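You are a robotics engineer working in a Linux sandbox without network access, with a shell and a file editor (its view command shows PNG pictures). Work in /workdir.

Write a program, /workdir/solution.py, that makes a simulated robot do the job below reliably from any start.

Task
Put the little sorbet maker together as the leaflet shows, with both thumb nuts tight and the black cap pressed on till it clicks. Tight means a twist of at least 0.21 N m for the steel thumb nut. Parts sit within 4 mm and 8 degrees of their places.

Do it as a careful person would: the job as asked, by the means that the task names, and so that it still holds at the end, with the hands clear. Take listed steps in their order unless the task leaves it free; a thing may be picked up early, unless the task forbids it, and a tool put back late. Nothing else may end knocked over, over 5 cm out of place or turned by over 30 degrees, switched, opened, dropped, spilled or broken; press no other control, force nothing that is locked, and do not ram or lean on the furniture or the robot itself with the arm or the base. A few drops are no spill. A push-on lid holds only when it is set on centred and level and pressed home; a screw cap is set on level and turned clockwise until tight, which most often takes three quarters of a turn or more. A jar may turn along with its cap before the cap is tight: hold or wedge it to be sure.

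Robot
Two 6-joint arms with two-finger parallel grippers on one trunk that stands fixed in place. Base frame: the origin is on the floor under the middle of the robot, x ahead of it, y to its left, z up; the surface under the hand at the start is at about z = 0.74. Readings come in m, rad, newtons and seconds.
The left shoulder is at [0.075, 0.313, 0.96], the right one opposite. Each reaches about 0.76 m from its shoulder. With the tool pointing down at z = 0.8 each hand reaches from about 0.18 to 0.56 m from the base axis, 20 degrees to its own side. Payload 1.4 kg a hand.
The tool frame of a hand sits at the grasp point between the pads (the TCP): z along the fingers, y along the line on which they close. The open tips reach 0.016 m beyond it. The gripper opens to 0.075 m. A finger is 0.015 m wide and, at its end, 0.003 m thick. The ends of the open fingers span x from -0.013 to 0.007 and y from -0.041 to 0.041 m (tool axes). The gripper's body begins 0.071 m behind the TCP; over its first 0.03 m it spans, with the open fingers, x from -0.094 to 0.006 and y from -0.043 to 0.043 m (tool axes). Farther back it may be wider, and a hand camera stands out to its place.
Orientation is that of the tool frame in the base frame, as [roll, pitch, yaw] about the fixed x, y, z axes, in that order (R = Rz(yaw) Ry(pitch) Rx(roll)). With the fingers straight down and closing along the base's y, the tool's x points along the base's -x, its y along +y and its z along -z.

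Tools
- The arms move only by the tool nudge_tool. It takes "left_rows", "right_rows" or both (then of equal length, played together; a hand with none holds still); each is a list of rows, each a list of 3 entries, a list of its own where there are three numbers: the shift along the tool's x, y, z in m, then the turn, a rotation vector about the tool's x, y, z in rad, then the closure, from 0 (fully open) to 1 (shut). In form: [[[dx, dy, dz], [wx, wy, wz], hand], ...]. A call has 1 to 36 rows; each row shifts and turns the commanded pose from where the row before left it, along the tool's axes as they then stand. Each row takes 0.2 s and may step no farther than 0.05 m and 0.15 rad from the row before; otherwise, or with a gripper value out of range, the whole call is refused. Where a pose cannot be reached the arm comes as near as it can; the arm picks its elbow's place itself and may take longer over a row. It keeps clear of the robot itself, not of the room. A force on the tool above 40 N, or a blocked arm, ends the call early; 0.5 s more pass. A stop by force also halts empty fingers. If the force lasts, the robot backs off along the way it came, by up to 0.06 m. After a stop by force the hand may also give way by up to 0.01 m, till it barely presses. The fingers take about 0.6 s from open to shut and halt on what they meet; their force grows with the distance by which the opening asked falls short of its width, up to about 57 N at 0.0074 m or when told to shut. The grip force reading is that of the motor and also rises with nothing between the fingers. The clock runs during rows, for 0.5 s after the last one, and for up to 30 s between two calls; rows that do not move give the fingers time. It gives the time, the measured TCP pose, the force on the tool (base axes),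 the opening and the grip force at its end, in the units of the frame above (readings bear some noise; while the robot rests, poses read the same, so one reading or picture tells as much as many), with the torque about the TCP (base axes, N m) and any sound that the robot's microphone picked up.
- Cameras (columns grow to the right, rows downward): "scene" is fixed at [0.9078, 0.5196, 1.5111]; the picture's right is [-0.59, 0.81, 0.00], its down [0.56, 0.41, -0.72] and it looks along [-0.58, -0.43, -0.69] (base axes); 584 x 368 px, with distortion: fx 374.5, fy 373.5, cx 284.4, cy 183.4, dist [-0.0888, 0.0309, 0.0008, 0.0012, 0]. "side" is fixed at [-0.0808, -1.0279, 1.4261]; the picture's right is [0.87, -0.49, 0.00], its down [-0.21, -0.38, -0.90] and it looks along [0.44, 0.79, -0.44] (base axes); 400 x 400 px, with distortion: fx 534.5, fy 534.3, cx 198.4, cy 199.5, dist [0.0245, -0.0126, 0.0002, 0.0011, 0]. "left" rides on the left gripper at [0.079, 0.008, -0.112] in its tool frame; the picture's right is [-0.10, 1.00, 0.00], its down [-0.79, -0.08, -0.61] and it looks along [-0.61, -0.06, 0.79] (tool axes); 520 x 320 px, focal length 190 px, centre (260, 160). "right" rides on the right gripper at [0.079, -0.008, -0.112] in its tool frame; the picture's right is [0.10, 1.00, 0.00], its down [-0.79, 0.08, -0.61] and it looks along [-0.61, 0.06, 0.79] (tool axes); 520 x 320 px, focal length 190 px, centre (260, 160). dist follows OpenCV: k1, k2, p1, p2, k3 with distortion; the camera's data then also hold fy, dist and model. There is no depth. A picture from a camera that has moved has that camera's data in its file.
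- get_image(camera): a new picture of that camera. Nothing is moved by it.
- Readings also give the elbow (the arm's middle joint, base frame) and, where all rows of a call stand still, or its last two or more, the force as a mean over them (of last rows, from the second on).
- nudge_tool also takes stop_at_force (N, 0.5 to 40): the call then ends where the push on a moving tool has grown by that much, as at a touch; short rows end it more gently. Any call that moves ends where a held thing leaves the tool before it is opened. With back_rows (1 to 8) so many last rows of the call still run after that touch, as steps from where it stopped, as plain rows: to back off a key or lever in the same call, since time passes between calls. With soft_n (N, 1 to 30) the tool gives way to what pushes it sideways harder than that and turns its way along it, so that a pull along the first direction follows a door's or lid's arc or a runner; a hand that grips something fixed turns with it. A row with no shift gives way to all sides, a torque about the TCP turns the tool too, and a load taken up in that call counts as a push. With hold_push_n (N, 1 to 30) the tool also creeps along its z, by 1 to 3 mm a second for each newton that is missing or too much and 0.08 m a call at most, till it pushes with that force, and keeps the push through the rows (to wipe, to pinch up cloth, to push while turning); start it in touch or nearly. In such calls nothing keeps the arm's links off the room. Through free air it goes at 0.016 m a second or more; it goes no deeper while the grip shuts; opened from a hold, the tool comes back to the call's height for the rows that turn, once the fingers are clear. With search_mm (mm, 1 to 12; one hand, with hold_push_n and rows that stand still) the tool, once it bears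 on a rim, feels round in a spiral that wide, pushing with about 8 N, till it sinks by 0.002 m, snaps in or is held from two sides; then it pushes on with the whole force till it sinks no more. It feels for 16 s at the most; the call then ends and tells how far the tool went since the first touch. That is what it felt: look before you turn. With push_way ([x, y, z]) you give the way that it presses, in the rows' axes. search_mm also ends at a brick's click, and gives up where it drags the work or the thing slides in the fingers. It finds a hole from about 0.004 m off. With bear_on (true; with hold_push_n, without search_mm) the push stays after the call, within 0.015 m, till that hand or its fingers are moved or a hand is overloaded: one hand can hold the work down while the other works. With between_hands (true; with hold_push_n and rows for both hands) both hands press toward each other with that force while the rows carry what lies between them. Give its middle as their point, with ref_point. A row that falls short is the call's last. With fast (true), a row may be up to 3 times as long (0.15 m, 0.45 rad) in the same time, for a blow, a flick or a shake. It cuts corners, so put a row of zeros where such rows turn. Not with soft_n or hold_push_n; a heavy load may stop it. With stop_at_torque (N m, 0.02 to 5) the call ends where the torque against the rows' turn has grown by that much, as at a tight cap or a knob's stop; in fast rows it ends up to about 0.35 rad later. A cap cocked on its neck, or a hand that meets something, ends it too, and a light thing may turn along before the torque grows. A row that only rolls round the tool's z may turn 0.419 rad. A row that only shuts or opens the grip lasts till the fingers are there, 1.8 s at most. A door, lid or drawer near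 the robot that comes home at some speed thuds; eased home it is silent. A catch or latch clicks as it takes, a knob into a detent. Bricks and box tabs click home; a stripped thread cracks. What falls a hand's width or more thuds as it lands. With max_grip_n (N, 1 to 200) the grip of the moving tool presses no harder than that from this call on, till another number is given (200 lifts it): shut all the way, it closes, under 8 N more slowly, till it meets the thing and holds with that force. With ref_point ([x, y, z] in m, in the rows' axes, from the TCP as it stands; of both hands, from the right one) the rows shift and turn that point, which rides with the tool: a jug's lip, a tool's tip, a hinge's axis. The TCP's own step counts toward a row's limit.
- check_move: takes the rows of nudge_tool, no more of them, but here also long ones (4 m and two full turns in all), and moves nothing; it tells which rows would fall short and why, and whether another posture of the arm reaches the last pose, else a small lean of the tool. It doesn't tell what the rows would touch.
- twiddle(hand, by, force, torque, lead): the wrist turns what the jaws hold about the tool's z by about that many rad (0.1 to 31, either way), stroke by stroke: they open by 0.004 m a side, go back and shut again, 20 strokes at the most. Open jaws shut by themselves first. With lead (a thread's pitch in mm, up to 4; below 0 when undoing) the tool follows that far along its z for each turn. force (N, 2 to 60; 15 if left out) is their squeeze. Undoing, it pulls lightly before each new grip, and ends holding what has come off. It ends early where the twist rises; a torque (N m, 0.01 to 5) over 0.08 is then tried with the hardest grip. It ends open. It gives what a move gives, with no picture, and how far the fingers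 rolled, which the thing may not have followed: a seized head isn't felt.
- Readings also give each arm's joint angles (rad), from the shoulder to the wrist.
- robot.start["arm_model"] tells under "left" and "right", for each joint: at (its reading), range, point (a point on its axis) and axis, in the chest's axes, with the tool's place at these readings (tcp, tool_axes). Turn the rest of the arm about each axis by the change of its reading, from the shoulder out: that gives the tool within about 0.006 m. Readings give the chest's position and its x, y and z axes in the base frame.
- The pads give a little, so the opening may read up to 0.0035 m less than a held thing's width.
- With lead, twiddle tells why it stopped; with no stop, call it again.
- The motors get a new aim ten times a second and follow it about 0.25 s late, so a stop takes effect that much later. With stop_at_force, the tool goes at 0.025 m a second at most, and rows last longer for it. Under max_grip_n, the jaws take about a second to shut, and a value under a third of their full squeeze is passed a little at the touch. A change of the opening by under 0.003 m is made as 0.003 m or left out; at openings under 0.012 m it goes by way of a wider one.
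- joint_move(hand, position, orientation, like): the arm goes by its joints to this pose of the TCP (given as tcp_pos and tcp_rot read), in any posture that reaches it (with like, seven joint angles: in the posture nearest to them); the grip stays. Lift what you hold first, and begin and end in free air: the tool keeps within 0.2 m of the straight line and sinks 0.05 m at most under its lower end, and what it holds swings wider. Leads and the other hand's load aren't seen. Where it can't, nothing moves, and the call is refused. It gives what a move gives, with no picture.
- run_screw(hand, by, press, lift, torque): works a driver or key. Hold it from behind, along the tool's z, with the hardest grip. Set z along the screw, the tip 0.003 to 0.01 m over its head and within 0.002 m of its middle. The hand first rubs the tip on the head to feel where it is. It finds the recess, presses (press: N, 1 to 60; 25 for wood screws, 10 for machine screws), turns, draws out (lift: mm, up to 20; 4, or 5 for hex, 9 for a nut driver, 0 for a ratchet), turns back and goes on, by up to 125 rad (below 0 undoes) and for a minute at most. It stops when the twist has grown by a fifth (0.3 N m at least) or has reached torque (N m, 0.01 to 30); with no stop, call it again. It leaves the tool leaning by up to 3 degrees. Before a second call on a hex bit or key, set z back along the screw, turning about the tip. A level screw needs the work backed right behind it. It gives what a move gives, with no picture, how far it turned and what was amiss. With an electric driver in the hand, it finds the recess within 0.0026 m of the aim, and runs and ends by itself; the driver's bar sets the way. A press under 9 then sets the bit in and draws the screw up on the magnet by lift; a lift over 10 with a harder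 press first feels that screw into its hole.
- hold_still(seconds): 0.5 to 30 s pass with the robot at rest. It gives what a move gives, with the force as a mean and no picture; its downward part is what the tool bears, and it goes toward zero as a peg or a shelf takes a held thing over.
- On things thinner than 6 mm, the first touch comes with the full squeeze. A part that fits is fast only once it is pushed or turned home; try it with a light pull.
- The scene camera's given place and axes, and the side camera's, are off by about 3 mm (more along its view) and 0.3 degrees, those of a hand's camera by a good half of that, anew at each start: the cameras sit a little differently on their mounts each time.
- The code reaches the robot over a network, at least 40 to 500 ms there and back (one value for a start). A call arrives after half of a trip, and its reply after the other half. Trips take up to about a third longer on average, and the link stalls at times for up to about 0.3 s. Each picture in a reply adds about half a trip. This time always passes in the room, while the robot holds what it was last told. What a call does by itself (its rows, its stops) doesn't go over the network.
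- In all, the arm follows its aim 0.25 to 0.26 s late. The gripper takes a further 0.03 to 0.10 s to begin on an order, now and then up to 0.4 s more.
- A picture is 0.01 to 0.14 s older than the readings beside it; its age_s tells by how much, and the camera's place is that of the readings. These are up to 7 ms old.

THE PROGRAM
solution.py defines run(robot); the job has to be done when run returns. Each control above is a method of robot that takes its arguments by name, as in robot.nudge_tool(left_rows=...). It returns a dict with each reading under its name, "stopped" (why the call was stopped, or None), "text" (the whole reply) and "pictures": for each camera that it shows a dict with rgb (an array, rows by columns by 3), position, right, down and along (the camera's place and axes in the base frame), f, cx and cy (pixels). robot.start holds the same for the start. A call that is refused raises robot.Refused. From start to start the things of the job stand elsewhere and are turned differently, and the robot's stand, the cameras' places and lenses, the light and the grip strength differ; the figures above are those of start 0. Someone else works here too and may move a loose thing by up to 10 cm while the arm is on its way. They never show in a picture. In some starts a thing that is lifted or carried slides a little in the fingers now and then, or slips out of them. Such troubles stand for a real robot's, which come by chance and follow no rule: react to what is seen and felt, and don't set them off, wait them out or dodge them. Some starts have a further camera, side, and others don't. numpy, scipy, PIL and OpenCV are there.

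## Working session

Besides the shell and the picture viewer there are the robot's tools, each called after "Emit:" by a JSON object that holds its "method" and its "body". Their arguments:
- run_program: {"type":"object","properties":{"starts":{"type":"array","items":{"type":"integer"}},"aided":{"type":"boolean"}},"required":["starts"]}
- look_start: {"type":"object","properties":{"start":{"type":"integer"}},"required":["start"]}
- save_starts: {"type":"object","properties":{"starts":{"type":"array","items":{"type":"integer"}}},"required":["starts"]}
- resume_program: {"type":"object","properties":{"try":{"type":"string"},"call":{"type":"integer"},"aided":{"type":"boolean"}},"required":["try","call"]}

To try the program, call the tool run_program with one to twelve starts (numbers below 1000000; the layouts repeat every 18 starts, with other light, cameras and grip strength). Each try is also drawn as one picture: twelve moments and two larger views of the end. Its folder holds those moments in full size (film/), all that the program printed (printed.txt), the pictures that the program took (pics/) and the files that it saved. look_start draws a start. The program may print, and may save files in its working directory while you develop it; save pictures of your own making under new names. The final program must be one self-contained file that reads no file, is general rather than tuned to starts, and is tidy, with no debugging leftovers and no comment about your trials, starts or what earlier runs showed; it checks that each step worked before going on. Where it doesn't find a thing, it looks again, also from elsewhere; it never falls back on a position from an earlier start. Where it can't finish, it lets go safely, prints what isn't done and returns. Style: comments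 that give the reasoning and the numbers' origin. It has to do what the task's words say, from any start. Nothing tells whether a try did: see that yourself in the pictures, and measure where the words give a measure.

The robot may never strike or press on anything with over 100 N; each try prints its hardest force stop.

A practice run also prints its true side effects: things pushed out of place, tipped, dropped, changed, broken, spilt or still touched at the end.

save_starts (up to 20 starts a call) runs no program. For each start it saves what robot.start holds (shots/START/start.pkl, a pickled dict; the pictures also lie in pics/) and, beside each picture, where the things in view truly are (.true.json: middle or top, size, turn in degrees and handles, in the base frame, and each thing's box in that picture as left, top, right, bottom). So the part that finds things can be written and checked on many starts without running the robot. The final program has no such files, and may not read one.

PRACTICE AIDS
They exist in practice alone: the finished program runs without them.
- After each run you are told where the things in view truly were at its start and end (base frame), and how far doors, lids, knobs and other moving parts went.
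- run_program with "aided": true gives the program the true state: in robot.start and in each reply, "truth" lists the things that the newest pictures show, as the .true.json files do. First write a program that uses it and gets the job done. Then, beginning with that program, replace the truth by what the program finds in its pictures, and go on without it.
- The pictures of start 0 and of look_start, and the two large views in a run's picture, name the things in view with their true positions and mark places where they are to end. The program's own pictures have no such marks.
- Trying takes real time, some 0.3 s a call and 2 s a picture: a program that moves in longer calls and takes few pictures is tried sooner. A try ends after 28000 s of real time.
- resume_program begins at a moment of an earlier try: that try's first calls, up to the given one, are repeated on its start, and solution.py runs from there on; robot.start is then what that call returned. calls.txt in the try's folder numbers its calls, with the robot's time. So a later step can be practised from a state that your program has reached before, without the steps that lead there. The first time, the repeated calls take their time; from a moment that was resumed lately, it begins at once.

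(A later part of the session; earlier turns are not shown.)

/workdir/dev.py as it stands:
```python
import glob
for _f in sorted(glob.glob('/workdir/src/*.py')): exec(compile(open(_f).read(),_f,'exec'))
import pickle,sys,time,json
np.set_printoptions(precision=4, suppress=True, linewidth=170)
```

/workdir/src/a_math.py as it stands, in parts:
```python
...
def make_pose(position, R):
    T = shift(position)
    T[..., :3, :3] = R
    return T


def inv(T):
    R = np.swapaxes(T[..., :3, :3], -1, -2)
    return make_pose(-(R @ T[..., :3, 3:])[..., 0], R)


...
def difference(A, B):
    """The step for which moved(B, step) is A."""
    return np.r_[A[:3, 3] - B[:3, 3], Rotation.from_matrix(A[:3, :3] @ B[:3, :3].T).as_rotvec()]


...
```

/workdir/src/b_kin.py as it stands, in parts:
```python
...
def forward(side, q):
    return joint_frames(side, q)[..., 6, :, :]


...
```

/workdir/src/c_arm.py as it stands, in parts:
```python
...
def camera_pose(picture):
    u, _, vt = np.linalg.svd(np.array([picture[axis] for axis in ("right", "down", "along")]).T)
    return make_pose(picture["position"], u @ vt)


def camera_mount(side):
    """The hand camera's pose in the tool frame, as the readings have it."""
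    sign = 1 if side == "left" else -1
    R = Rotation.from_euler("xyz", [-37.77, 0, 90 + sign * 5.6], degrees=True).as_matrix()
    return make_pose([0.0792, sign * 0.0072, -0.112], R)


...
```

```bash
cd /workdir; cat > tmp/r10.py <<'E'
import sys; sys.path.insert(0,'/workdir')
from devlib import *
st,log=pickle.load(open(f'runs/{sys.argv[1]}/log.pkl','rb')); last={}; lq={}
def uq(h,r):
    q=np.array(r[h+'_joint angles'])[[0,1,3,4,5,6]]
    return q*([-1,1,1,1,1,-1] if h=='left' else [1,1,1,1,-1,1])+([0,0,-np.pi/2,0,-np.pi/2,0] if h=='left' else [0,0,-np.pi/2,0,np.pi/2,0])
for i,(n,k,r) in enumerate(log,1):
    if n=='nudge_tool':
        for h in('left','right'): last[h]=make_pose(r[h+'_tcp_pos'],Rotation.from_euler('xyz',r[h+'_tcp_rot']).as_matrix()); lq[h]=uq(h,r)
    if n=='get_image':
        h=k['camera']; C=camera_pose(r['pictures'][h])@inv(camera_mount(h)); F=forward(h,lq[h])
        print(i,h.ljust(5),F[:3,3].round(3),'tcp-fk',(difference(last[h],F)*1e3).round(1),'cam-fk',(difference(C,F)*1e3).round(1))
E
python3 tmp/r10.py 014_start9
```

```text
4 left  [0.325 0.247 1.019] tcp-fk [-0.4 -0.5 -0.2 -1.4  1.3 -2.4] cam-fk [-0.8  0.2 -0.6 -0.4  1.2 -1.2]
6 left  [0.352 0.314 1.018] tcp-fk [ 0.2  0.1 -0.1 -1.   1.1  0. ] cam-fk [-0.1 -0.2 -0.5 -0.1  1.4  0.8]
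8 left  [0.403 0.233 1.013] tcp-fk [ 0.1  0.2  0.1  1.1 -1.3 -1. ] cam-fk [-0.4 -0.8 -0.6  1.4 -1.4  0.2]
10 left  [ 0.506 -0.01   1.028] tcp-fk [-0.   0.3  0.3 -0.6 -0.3  1.3] cam-fk [-0.7  0.2  0.2  0.4  0.1  1. ]
12 left  [0.352 0.327 1.029] tcp-fk [-0.2 -0.3 -0.2 -0.7 -0.4 -0.9] cam-fk [-0.4 -0.9 -0.3  1.1  0.1  0.1]
14 left  [0.243 0.282 1.139] tcp-fk [ 0.1 -0.   0.3 -0.4 -0.1  0.2] cam-fk [-0.3 -0.5  0.1 -0.6 -0.8  0.7]
16 left  [0.302 0.239 0.997] tcp-fk [-0.   0.3 -0.1  0.4 -0.8  1.5] cam-fk [-0.7  0.6 -0.8  0.7  0.5  0.5]
18 left  [ 0.401 -0.04   1.043] tcp-fk [ 0.  -0.7  0.1 -1.  -0.5  0.2] cam-fk [-0.3 -0.4 -0.4 -0.  -0.8  0.6]
20 left  [ 0.337 -0.021  0.992] tcp-fk [ 0.2 -0.   0.4 -1.2 -0.5 -0.5] cam-fk [-0.2  0.4 -0.2 -0.2 -1.  -0.1]
22 left  [0.291 0.002 1.006] tcp-fk [ 0.2 -0.3  0.8 -1.3 -0.8  1. ] cam-fk [-0.3  0.3 -0.1 -0.7 -1.2  0.2]
24 left  [0.345 0.058 1.022] tcp-fk [ 0.   0.1 -0.7  0.8  0.6  0.5] cam-fk [-0.8  0.5 -2.   0.9  1.3  0.1]
26 left  [0.395 0.458 1.012] tcp-fk [-0.3  0.1 -0.  -1.7  0.5  1. ] cam-fk [-1.6 -0.1 -0.5 -0.9  0.4  1.6]
29 right [ 0.323 -0.247  1.017] tcp-fk [ 0.1  0.1 -0.   0.2  0.1  0.3] cam-fk [ 1.2  0.4  0.4  0.1  0.6 -0.8]
31 right [ 0.352 -0.314  1.018] tcp-fk [-0.   0.2 -0.4 -0.6  1.9  1.4] cam-fk [1.1 1.5 0.2 0.  1.6 0.7]
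33 right [ 0.404 -0.233  1.011] tcp-fk [-0.2  0.2 -0.3 -0.5 -0.1  0.7] cam-fk [ 0.9  1.9  0.1 -0.3 -0.2  0.8]
35 right [0.511 0.012 1.041] tcp-fk [ 0.4 -0.3 -0.1 -1.2  0.2  0.6] cam-fk [ 1.3  0.6  0.6 -0.9 -0.4 -1.3]
37 right [ 0.351 -0.328  1.025] tcp-fk [-0.3 -0.2 -0.3 -0.4  0.7 -0.3] cam-fk [ 0.6  0.8  0.4 -1.6  0.8 -2.1]
39 right [ 0.241 -0.283  1.137] tcp-fk [-0.3 -0.1 -0.3  0.2  1.7 -0.6] cam-fk [ 0.9  0.9  0.9 -0.1 -0.3 -0.6]
41 right [ 0.3   -0.238  0.994] tcp-fk [ 0.3 -0.2  0.2 -0.2 -0.6 -1.1] cam-fk [ 1.   0.1  0.6  0.5 -0.1 -1.6]
43 right [0.398 0.044 1.041] tcp-fk [ 0.2  0.1 -0.1 -0.7 -0.6 -0.1] cam-fk [ 1.2  0.5 -0.1 -1.4  0.8 -0.4]
45 right [0.335 0.022 0.993] tcp-fk [-0.1 -0.4  0.1 -0.   0.2 -0.1] cam-fk [0.9 0.3 0.7 0.7 1.6 0.7]
47 right [0.292 0.    1.008] tcp-fk [-0.5  0.1 -0.3  1.2  2.2 -1.4] cam-fk [ 0.5  0.4 -0.   0.4  2.3 -0.4]
49 right [ 0.346 -0.056  1.022] tcp-fk [-0.1 -0.1 -0.4 -1.6  1.1  0.1] cam-fk [ 0.7  0.3 -0.8  0.2  1.8  0.4]
51 right [ 0.395 -0.459  1.014] tcp-fk [-0.  -0.2 -0.1  0.3  0.3 -0.4] cam-fk [ 0.2  0.9  0.2  1.4 -0.4 -0.6]
54 right [ 0.417 -0.249  1.   ] tcp-fk [-0.   0.6 -0.2  0.4  0.5  0.2] cam-fk [0.4 1.1 0.6 1.8 0.5 0.7]
56 right [ 0.414 -0.247  0.913] tcp-fk [-0.1  0.1  0.  -0.7 -0.3 -0.2] cam-fk [ 0.5  0.6  0.6  0.8  0.4 -0.9]
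63 left  [0.264 0.147 1.012] tcp-fk [0.1 0.2 0.  0.7 0.5 0.7] cam-fk [-0.6  0.4 -0.8  0.7  0.1  0.4]
64 right [ 0.335 -0.076  1.025] tcp-fk [ 0.3 -0.1 -0.3 -0.7 -0.9 -0.5] cam-fk [ 1.4  0.3  0.3 -0.8 -0.6  0.2]
65 left  [0.264 0.147 1.012] tcp-fk [0.1 0.2 0.  0.7 0.5 0.7] cam-fk [-0.7  0.4 -0.8  0.8  0.   0.3]
71 right [ 0.337 -0.069  0.899] tcp-fk [-0.2 -0.4 -0.6 -2.2  2.3 -1.7] cam-fk [ 0.7  0.   0.2 -1.2  2.  -1. ]
72 left  [0.264 0.147 1.011] tcp-fk [-0.  -0.  -0.1  0.8  1.1  1.8] cam-fk [-0.7  0.6 -0.9  1.2  1.5  1.2]
81 right [ 0.337 -0.068  0.88 ] tcp-fk [-0.   0.3  0.   0.9  0.1 -0.1] cam-fk [1.2 0.8 0.8 0.6 0.2 0. ]
82 left  [0.263 0.147 1.011] tcp-fk [-0.2 -0.2  0.2 -0.3  0.7 -0.8] cam-fk [-0.9  0.4 -0.6 -0.1  0.5 -0.7]
86 right [ 0.343 -0.063  0.936] tcp-fk [ 0.1 -0.3 -0.2 -0.8  0.9 -1.1] cam-fk [ 1.2  0.1  0.2 -0.5  0.8 -0.8]
87 left  [0.263 0.146 1.011] tcp-fk [ 0.2  0.2 -0.  -0.3  0.7  1.2] cam-fk [-0.8  0.7 -0.7 -0.1  1.4  1.1]
91 right [ 0.338 -0.374  1.068] tcp-fk [ 0.2 -0.2  0.1 -0.8  1.4  0.7] cam-fk [ 0.7  0.4  0.5 -0.1  1.1  0.9]
93 right [ 0.338 -0.372  0.978] tcp-fk [-0.1  0.2 -0.   0.8  1.6  0.1] cam-fk [ 0.3  0.7 -0.   0.8  2.1  0.8]
102 left  [0.395 0.089 0.937] tcp-fk [ 0.2 -0.3  0.3 -1.1 -3.5 -0.7] cam-fk [-0.3  0.1 -0.8  0.2 -1.4 -1.2]
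103 right [ 0.324 -0.033  1.064] tcp-fk [-0.7  0.2  0.1  0.1  0.8  1.9] cam-fk [0.8 0.9 0.6 0.  0.7 1.6]
104 left  [0.395 0.089 0.937] tcp-fk [ 0.2 -0.3  0.3 -1.1 -3.5 -0.7] cam-fk [-0.4  0.1 -0.8  0.3 -1.3 -1.3]
111 right [ 0.324 -0.035  1.053] tcp-fk [-0.3 -0.1  0.1 -0.9 -0.2 -0.8] cam-fk [ 1.1  0.5  0.5  0.2  0.2 -0.5]
112 left  [0.395 0.088 0.936] tcp-fk [ 0.1 -0.3  0.5 -0.4 -0.6 -0.7] cam-fk [-0.4  0.3 -0.6 -0.1 -0.7 -0.3]
121 right [ 0.322 -0.033  0.915] tcp-fk [-0.  -0.3  0.   0.4 -1.3 -1.9] cam-fk [ 1.2  0.5  0.7 -0.5  0.4 -0.8]
122 left  [0.395 0.087 0.936] tcp-fk [-0.1 -0.3  0.1 -2.1  0.9  0.5] cam-fk [-0.2  0.3 -0.8 -0.7  1.2  0.1]
126 right [ 0.328 -0.029  1.   ] tcp-fk [-0.5  0.2 -0.2 -0.6  1.4  2.6] cam-fk [1.  0.5 0.4 0.  1.3 0.1]
127 left  [0.395 0.087 0.937] tcp-fk [-0.1 -0.1 -0.2 -0.3 -0.3 -0.3] cam-fk [-0.1  0.5 -1.2  0.9  0.3 -0.8]
131 right [ 0.307 -0.217  0.891] tcp-fk [-0.6 -0.  -0.2 -0.6  1.3  0.7] cam-fk [ 0.7  0.4  0.3 -1.4  2.   1.2]
133 right [ 0.304 -0.218  0.8  ] tcp-fk [-0.4 -0.1 -0.2  0.5  0.1 -0.3] cam-fk [ 0.9  0.1  0.2  0.5  1.2 -1.7]
141 left  [0.342 0.094 0.9  ] tcp-fk [ 0.   0.  -0.1  0.4  0.5  0.6] cam-fk [-0.6  0.4 -1.7  0.8  1.7 -0.1]
142 right [ 0.319 -0.028  0.998] tcp-fk [-0.1 -0.  -0.9 -2.4  1.2  1.3] cam-fk [ 0.4  0.3 -0.3 -1.1  2.   0.7]
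143 left  [0.342 0.094 0.9  ] tcp-fk [ 0.   0.  -0.1  0.4  0.5  0.6] cam-fk [-0.7  0.4 -1.7  0.9  1.9 -0.1]
150 right [ 0.316 -0.026  0.987] tcp-fk [-0.  -0.2  0.2 -0.3  0.  -0.2] cam-fk [0.4 0.4 0.4 1.1 0.5 0.4]
151 left  [0.341 0.094 0.9  ] tcp-fk [-0.4  0.3 -0.6  1.2 -0.3  0.4] cam-fk [-0.9  0.4 -2.1  1.2  1.5 -0.1]
163 right [ 0.314 -0.021  0.916] tcp-fk [-0.4  0.3  0.2 -0.2  1.  -0.6] cam-fk [0.2 0.6 0.6 0.5 0.7 0.6]
164 left  [0.341 0.094 0.899] tcp-fk [ 0.  -0.1  0.2 -0.4 -0.4 -1.6] cam-fk [-0.9  0.3 -1.4  0.4 -0.7 -1.3]
168 right [ 0.316 -0.025  0.955] tcp-fk [ 0.3 -0.4  0.  -1.7 -0.1 -0.7] cam-fk [ 1.   0.4  0.3 -0.5  0.4 -1.4]
169 left  [0.341 0.094 0.899] tcp-fk [-0.2 -0.1  0.  -0.2  0.6 -1.6] cam-fk [-1.   0.3 -1.7  0.5  0.7 -1.6]
173 left  [0.465 0.228 0.897] tcp-fk [ 0.3  0.1  0.2 -0.1 -2.5 -1. ] cam-fk [ 0.3  0.  -0.5  1.6 -1.4 -0.9]
175 left  [0.461 0.228 0.808] tcp-fk [ 0.7 -0.2  0.4 -1.7 -2.8  0.3] cam-fk [ 0.4 -0.2 -0.   0.  -2.5  0.4]
182 right [ 0.338 -0.126  0.93 ] tcp-fk [ 0.2 -0.1 -0.2 -0.8 -1.1 -0.7] cam-fk [ 1.6  0.3  0.1 -0.6 -0.7 -0.6]
183 left  [ 0.316 -0.025  0.966] tcp-fk [ 0.  -0.1 -0.4 -0.6  0.3 -0.3] cam-fk [-0.8  0.2 -0.7  0.8  1.  -0.1]
184 right [ 0.338 -0.126  0.93 ] tcp-fk [ 0.2 -0.1 -0.2 -0.8 -1.1 -0.7] cam-fk [ 1.5  0.3  0.1 -0.7 -0.6 -0.6]
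191 left  [ 0.319 -0.037  0.966] tcp-fk [ 0.3  0.4 -0.3  1.   0.1  0.4] cam-fk [-0.6  0.7 -0.8  1.6  1.6 -0.2]
192 right [ 0.337 -0.125  0.929] tcp-fk [ 0.2 -0.3 -0.3 -0.7 -1.  -1.7] cam-fk [ 1.4 -0.1  0.  -0.3 -0.4 -1.3]
204 left  [ 0.322 -0.04   0.937] tcp-fk [-0.2 -0.5  0.7 -1.8 -1.2 -0.8] cam-fk [-1.3 -0.  -0.   0.1 -1.  -0.8]
205 right [ 0.337 -0.125  0.928] tcp-fk [-0.1 -0.1 -0.4 -0.1  1.  -0.9] cam-fk [ 1.2  0.2 -0.2  0.2  1.2 -0. ]
209 left  [ 0.328 -0.04   1.008] tcp-fk [ 0.2 -0.1 -0.3 -1.4  1.4 -1.1] cam-fk [-0.7  0.3 -0.8  0.1  1.2  0.3]
210 right [ 0.336 -0.125  0.928] tcp-fk [ 0.3  0.   0.2  0.7 -1.   1.9] cam-fk [ 1.6  0.4  0.2  0.4 -0.3  0.3]
```

```bash
cd /workdir && ls -la && wc -l src/*.py
```

```text
total 220
drwxr-xr-x  9 agent agent  4096 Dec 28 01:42 .
drwxr-xr-x 22 root  root   4096 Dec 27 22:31 ..
drwxr-xr-x  2 agent agent  4096 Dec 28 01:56 __pycache__
-rw-r--r--  1 agent agent  5882 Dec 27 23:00 ba0.py
-rw-r--r--  1 agent agent  1616 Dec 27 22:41 base.py
-rwxr-xr-x  1 agent agent   132 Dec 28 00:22 build.sh
-rw-r--r--  1 agent agent   194 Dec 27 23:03 dev.py
-rw-r--r--  1 agent agent  9023 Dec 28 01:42 devlib.py
-rw-r--r--  1 agent agent  3065 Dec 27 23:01 fit0.py
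-rw-r--r--  1 agent agent  1549 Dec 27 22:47 kin.py
-rw-r--r--  1 agent agent   782 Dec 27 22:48 mont.py
drwxr-xr-x  2 agent agent  4096 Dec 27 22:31 pics
-rw-r--r--  1 agent agent  1828 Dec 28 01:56 rec.py
drwxr-xr-x 37 agent agent  4096 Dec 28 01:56 runs
drwxr-xr-x 20 agent agent  4096 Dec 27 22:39 shots
-rw-r--r--  1 agent agent 94789 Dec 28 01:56 solution.py
drwxr-xr-x  2 agent agent  4096 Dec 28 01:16 src
drwxr-xr-x  3 agent agent  4096 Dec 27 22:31 start0
-rw-r--r--  1 agent agent   347 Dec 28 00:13 sub.py
-rw-r--r--  1 agent agent  1313 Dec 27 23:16 t1.py
-rw-r--r--  1 agent agent  3190 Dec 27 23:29 t2.py
-rw-r--r--  1 agent agent  1377 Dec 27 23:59 t3.py
-rw-r--r--  1 agent agent   368 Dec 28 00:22 t4.py
-rw-r--r--  1 agent agent   766 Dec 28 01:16 t5.py
-rw-r--r--  1 agent agent   988 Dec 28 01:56 t6.py
drwxr-xr-x  2 agent agent  4096 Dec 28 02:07 tmp
-rw-r--r--  1 agent agent   292 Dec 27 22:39 up.py
  105 src/a_math.py
   74 src/b_kin.py
  155 src/c_arm.py
  227 src/d_view.py
  198 src/e_shape.py
   84 src/f_parts.py
  211 src/g_fit.py
   67 src/h_find.py
  115 src/h_plan.py
   91 src/i_grasp.py
  160 src/j_scene.py
  313 src/k_job.py
 1800 total
```

```bash
cd /workdir && cat src/a_math.py src/b_kin.py src/c_arm.py
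```

```text
import copy
import functools
import itertools

import cv2
import numpy as np
from scipy import sparse
from scipy.ndimage import maximum_filter1d
from scipy.sparse.csgraph import connected_components
from scipy.spatial import ConvexHull
from scipy.spatial.transform import Rotation

# ----------------------------------------------------------------------------
# Geometry helpers. A pose is a 4x4 matrix; most helpers also take stacks.
# ----------------------------------------------------------------------------
EX, EY, EZ = np.eye(3)
DEG = np.pi / 180
MM = 0.001


def unit(v):
    return v / np.maximum(np.linalg.norm(v, axis=-1, keepdims=True), 1e-12)


def norm(v):
    return np.linalg.norm(v, axis=-1)


def wrap(angle, period=2 * np.pi):
    return (angle + period / 2) % period - period / 2


def shift(*xyz):
    """Pose that shifts by a vector, or by x, y, z."""
    v = np.asarray(xyz[0] if len(xyz) == 1 else xyz, float)
    T = np.broadcast_to(np.eye(4), v.shape[:-1] + (4, 4)).copy()
    T[..., :3, 3] = v
    return T


def spin(axis, angle):
    """Pose that turns about the coordinate axis 0, 1 or 2."""
    angle = np.asarray(angle, float)
    T = np.broadcast_to(np.eye(4), angle.shape + (4, 4)).copy()
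    i, j = (axis + 1) % 3, (axis + 2) % 3
    T[..., i, i] = T[..., j, j] = np.cos(angle)
    T[..., j, i] = np.sin(angle)
    T[..., i, j] = -np.sin(angle)
    return T


def make_pose(position, R):
    T = shift(position)
    T[..., :3, :3] = R
    return T


def inv(T):
    R = np.swapaxes(T[..., :3, :3], -1, -2)
    return make_pose(-(R @ T[..., :3, 3:])[..., 0], R)


def apply(T, points):
    return points @ np.swapaxes(T[..., :3, :3], -1, -2) + (T[..., None, :3, 3] if T.ndim > 2 else T[:3, 3])


def moved(T, step):
    """T shifted by step[:3] and turned about its own origin by step[3:] (base axes)."""
    return make_pose(T[:3, 3] + step[:3], Rotation.from_rotvec(step[3:]).as_matrix() @ T[:3, :3])


def difference(A, B):
    """The step for which moved(B, step) is A."""
    return np.r_[A[:3, 3] - B[:3, 3], Rotation.from_matrix(A[:3, :3] @ B[:3, :3].T).as_rotvec()]


def heading(T):
    """Turn about the vertical of a pose that stands about upright."""
    return np.arctan2(T[1, 0] - T[0, 1], T[0, 0] + T[1, 1])


def tilt(T):
    return np.arccos(np.clip(T[2, 2], -1, 1))


def upright(position, yaw=0.0):
    return shift(position) @ spin(2, yaw)


def line(A, B, step=0.01, turn=0.05):
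    """Poses on the straight way from A (left out) to B."""
    d = difference(B, A)
    n = max(1, int(np.ceil(max(norm(d[:3]) / step, norm(d[3:]) / turn))))
    return np.array([moved(A, d * i / n) for i in range(1, n + 1)])


def grid(reach, step):
    """Points round zero, as far as reach (one number for each axis) and step apart."""
    axes = [np.arange(-(r // step), r // step + 1) * step for r in np.asarray(reach) + 1e-9]
    return np.stack(np.meshgrid(*axes), -1).reshape(-1, len(axes))


class Trouble(Exception):
    """A step did not work; the text says what was seen or felt."""


# ----------------------------------------------------------------------------
# Kinematics. Lengths and ranges are those of robot.start["arm_model"]. Both
# arms use the same joint signs here: swing, shoulder, elbow, wrist pitch, wrist
# yaw and roll, all zero with the upper arm upright and the tool pointing ahead.
# ----------------------------------------------------------------------------
SHOULDER = {"left": np.array([0.06, 0.3, 0.96]), "right": np.array([0.06, -0.3, 0.96])}
LINKS = np.array([[0, 0, 0], [0.02, 0, 0], [0, 0, 0.264], [0.245, 0, 0.06], [0.074, 0, 0], [0, 0, 0]])
JOINT_AXES = [2, 1, 1, 1, 2, 0]
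FLANGE_TO_TCP = shift(0.1663, 0, -0.044) @ spin(1, np.pi / 2)
# The elbow's lower end is where the arm is almost straight, not its stop.
Q_MIN = np.array([-2.0, -1.53, -1.15, -1.535, -1.535, -2.059])
Q_MAX = np.array([2.0, 2.05, 1.48, 1.535, 1.535, 2.059])
# Rough masses of the links after the shoulder (kg), only to shape the sag.
LINK_MASS = np.array([1.47, 0.98, 0.47, 0.40, 0.70])
GRAVITY = -9.81 * EZ
NO_LOAD = np.zeros(4)       # a load is its centre in the tool frame and its mass


def joint_frames(side, q):
    """The frames after each joint and, last, the TCP's: shape (..., 7, 4, 4)."""
    T, frames = shift(SHOULDER[side]), []
    for j in range(6):
        T = T @ shift(LINKS[j]) @ spin(JOINT_AXES[j], q[..., j])
        frames.append(T)
    return np.stack(frames + [T @ FLANGE_TO_TCP], -3)


def forward(side, q):
    return joint_frames(side, q)[..., 6, :, :]


def jacobian(frames, point):
    """Shift of a point on the hand and turn of the hand for each joint (6x6)."""
    axes = frames[range(6), :3, JOINT_AXES]
    return np.vstack([np.cross(axes, point - frames[:6, :3, 3]).T, axes.T])


def inverse(side, T):
    """Joint angles with the elbow up; NaN where the pose is too far away."""
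    F = T @ inv(FLANGE_TO_TCP)
    wrist = F[..., :3, 3] - SHOULDER[side]
    swing = np.arctan2(wrist[..., 1], wrist[..., 0])
    R = spin(2, -swing) @ F
    pitch = wrap(np.arctan2(-R[..., 2, 0], R[..., 0, 0]) - 1.2) + 1.2
    yaw = np.arcsin(np.clip(R[..., 1, 0], -1, 1))
    roll = np.arctan2(-R[..., 1, 2], R[..., 1, 1])
    x = np.hypot(wrist[..., 0], wrist[..., 1]) - LINKS[1, 0] - LINKS[4, 0] * np.cos(pitch)
    z = wrist[..., 2] + LINKS[4, 0] * np.sin(pitch)
    upper, fore = LINKS[2, 2], norm(LINKS[3])
    with np.errstate(invalid="ignore"):
        bend = np.arccos((x * x + z * z - upper ** 2 - fore ** 2) / (2 * upper * fore))
    shoulder = np.arctan2(x, z) - np.arctan2(fore * np.sin(bend), upper + fore * np.cos(bend))
    elbow = bend - np.arctan2(LINKS[3, 0], LINKS[3, 2])
    return np.stack([swing, shoulder, elbow, pitch - shoulder - elbow, yaw, roll], -1)


def joint_room(q):
    """Distance to the nearest joint limit (rad); below zero out of reach."""
    return np.nan_to_num(np.minimum(q - Q_MIN, Q_MAX - q), nan=-1).min(-1)


def gravity_torque(frames, load, link_mass=LINK_MASS):
    """Torque of the links' weight and of a load on each joint."""
    origins = frames[..., :3, 3]
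    hand = apply(frames[..., 6, :, :], np.array([[-0.04, 0, -0.09], load[:3]]))
    centres = np.concatenate([(origins[..., 1:5, :] + origins[..., 2:6, :]) / 2, hand], -2)
    masses = np.r_[link_mass, load[3]]
    torques = []
    for j, first in enumerate([0, 0, 1, 2, 3, 4]):
        moment = masses[first:] @ (centres[..., first:, :] - origins[..., j, None, :])
        torques.append((frames[..., j, :3, JOINT_AXES[j]] * np.cross(moment, GRAVITY)).sum(-1))
    return np.stack(torques, -1)


# ----------------------------------------------------------------------------
# One arm: its readings, its calibration and the rows that move it.
# ----------------------------------------------------------------------------
# How far a moving joint trails its command, and half the play of its gear
# (rad); both measured by moving single joints to and fro under the camera.
FRICTION_LAG = np.array([5.0, 10.0, 10.0, 8.0, 7.5, 5.0]) * 1e-3
GEAR_PLAY = np.array([2.8, 0.65, 0.3, 0.2, 0.8, 0.8]) * 1e-3
# The joints' springiness (N m/rad), from how far they sag under the parts' weights.
STIFFNESS = np.array([80, 80, 80, 10, 10, 10])
Q_MIDDLE = np.array([0, 0.5, -0.2, 0.8, 0, 0])
# Unknowns of the calibration with their expected value and spread: joint
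# offsets, sag per N m, scale errors of the joints, the place of the arm's foot
# and that of the camera on its mount.
OFFSET, SAG, SCALE, FOOT, MOUNT = (slice(6 * i, 6 * i + 6) for i in range(5))
ERROR_MEAN = np.zeros(30)
ERROR_MEAN[OFFSET] = [0, 0, -0.032, 0, 0, 0]
ERROR_MEAN[SAG] = [0, 0.0013, 0.0056, 0.004, 0.0185, 0.032]
ERROR_MEAN[SCALE] = [0.0012, 0, 0.001, 0, 0, 0]
ERROR_MEAN[FOOT] = [0.003, -0.002, -0.001, 0, -0.017, 0]
ERROR_SPREAD = np.r_[[0.015, 0.012, 0.015, 0.05, 0.03, 0.06], [1e-6, 0.0006, 0.0012, 0.003, 0.008, 0.025],
                     [0.001, 0.003, 0.002, 0.002, 0.002, 0.001], [0.008, 0.004, 0.004, 0.004, 0.008, 0.004],
                     [0.0018] * 3 + [0.002] * 3]
FULL_OPENING = 0.075


def camera_pose(picture):
    u, _, vt = np.linalg.svd(np.array([picture[axis] for axis in ("right", "down", "along")]).T)
    return make_pose(picture["position"], u @ vt)


def camera_mount(side):
    """The hand camera's pose in the tool frame, as the readings have it."""
    sign = 1 if side == "left" else -1
    R = Rotation.from_euler("xyz", [-37.77, 0, 90 + sign * 5.6], degrees=True).as_matrix()
    return make_pose([0.0792, sign * 0.0072, -0.112], R)


class Arm:
    def __init__(self, robot, side):
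        self.robot, self.side = robot, side
        self.errors = ERROR_MEAN.copy()
        self.way = np.zeros(6)      # each joint's last direction of travel, -1 to 1
        self.play = np.zeros(6)     # where each gear stands in its play, -1 to 1
        self.bias = np.zeros(6)     # command less reading, apart from friction
        self.closure, self.load = 0.0, NO_LOAD
        self.held = self.grip = None    # the body in the fingers, and its pose in the tool frame
        self.astray = False         # whether a stop has made the commanded pose unsure
        self.read(robot.start)
        self.aim = forward(side, self.q)    # the commanded pose, which no reading tells
        self.goal = self.q.copy()           # the joint angles that the command should give

    def read(self, reply):
        side = self.side
        R = Rotation.from_euler("xyz", reply[side + "_tcp_rot"]).as_matrix()
        self.q = inverse(side, make_pose(reply[side + "_tcp_pos"], R))
        self.opening = reply[side + "_opening"]
        self.force = np.array(reply[side + "_ft_force"])
        self.torque = np.array(reply[side + "_ft_torque"])
        self.reply = reply

    def true_frames(self, q, play, load):
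        """Joint frames with the calibration's corrections applied."""
        e = self.errors
        torque = gravity_torque(joint_frames(self.side, q), load)
        frames = joint_frames(self.side, q + e[OFFSET] + e[SAG] * torque + e[SCALE] * (q - Q_MIDDLE)
                              - GEAR_PLAY * play)
        foot = shift(SHOULDER[self.side])
        return moved(foot, e[FOOT]) @ inv(foot) @ frames

    def mount(self):
        return moved(camera_mount(self.side), self.errors[MOUNT])

    @property
    def frames(self):
        return self.true_frames(self.q, self.play, self.load)

    @property
    def pose(self):
        """Where the TCP truly is."""
        return self.frames[6]

    @property
    def target(self):
        """Where the TCP was last sent."""
        return self.true_frames(self.goal, self.play, self.load)[6]

    def solve(self, T, play=0.0):
        """The joint readings at which the TCP truly is at T; NaN out of reach."""
        q = inverse(self.side, T)
        for _ in range(3):
            q = inverse(self.side, forward(self.side, q) @ inv(self.true_frames(q, play, self.load)[..., 6, :, :]) @ T)
        return q

    def rows(self, path, push=0.0):
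        """Rows that lead the joints through path, ahead of it by their friction and by the torques to push with."""
        rows = []
        for q in path:
            change = q - self.goal
            self.way = np.clip(self.way + change / 0.003, -1, 1)
            self.play = np.clip(self.play + change / GEAR_PLAY, -1, 1)
            self.goal = q
            # The robot makes up for the weight of its links, but not for what the hand holds.
            torque = push - gravity_torque(joint_frames(self.side, q), self.load, np.zeros(5))
            command = np.clip(q + self.bias + FRICTION_LAG * self.way + torque / STIFFNESS, Q_MIN, Q_MAX)
            for aim in line(self.aim, forward(self.side, command), 0.048, 0.145):
                step = difference(inv(self.aim) @ aim, np.eye(4))
                rows.append([step[:3].tolist(), step[3:].tolist(), float(self.closure)])
                self.aim = aim
        return rows

    def follow(self, path, push=0.0, **options):
        """Play a joint path, 0.2 s a point. Returns why it stopped early, if it did."""
        rows = self.rows(path, push)
        for first in range(0, len(rows), 36):
            self.read(self.robot.nudge_tool(**{self.side + "_rows": rows[first:first + 36]}, **options))
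            if self.reply["stopped"]:
                # The robot now takes its rows from about where the hand stands.
                self.aim, self.goal, self.astray = forward(self.side, self.q), self.q.copy(), True
                return self.reply["stopped"]
        return None

    def learn(self, share=0.6):
        """In free air, take what the joints still miss into the next commands."""
        self.bias += share * np.clip(self.goal - self.q, -0.03, 0.03)

    def resync(self):
        """In free air, make the commanded pose known again; joint_move takes absolute poses."""
        angles = Rotation.from_matrix(self.aim[:3, :3]).as_euler("xyz")
        try:
            self.read(self.robot.joint_move(hand=self.side, position=self.aim[:3, 3].tolist(),
                                            orientation=angles.tolist()))
            self.astray = False
        except self.robot.Refused:
            pass

    def glide(self, corners, pace=0.13):
        """Straight joint moves from corner to corner, each begun and ended gently."""
        path = [self.goal]
        for q in corners:
            n = int(np.ceil(np.abs(q - path[-1]).max() / pace)) + 3
            speeds = np.minimum(np.minimum(np.arange(n) + 0.7, np.arange(n)[::-1] + 0.3) / 2.5, 1)
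            path += list(path[-1] + np.outer(np.cumsum(speeds) / speeds.sum(), q - path[-1]))
        return self.follow(path[1:])

    def freeze(self):
        """Command the joints to where they are, so that friction holds those that are not moved next."""
        self.goal, self.way = self.q.copy(), np.zeros(6)

    def straight(self, T, step=0.008):
        """The joint path on which the TCP goes straight from its target to T."""
        path = self.solve(line(self.target, T, step, 6 * step), self.play)
        if joint_room(path).min() < 0:
            raise Trouble("a straight move is out of reach")
        return path
```

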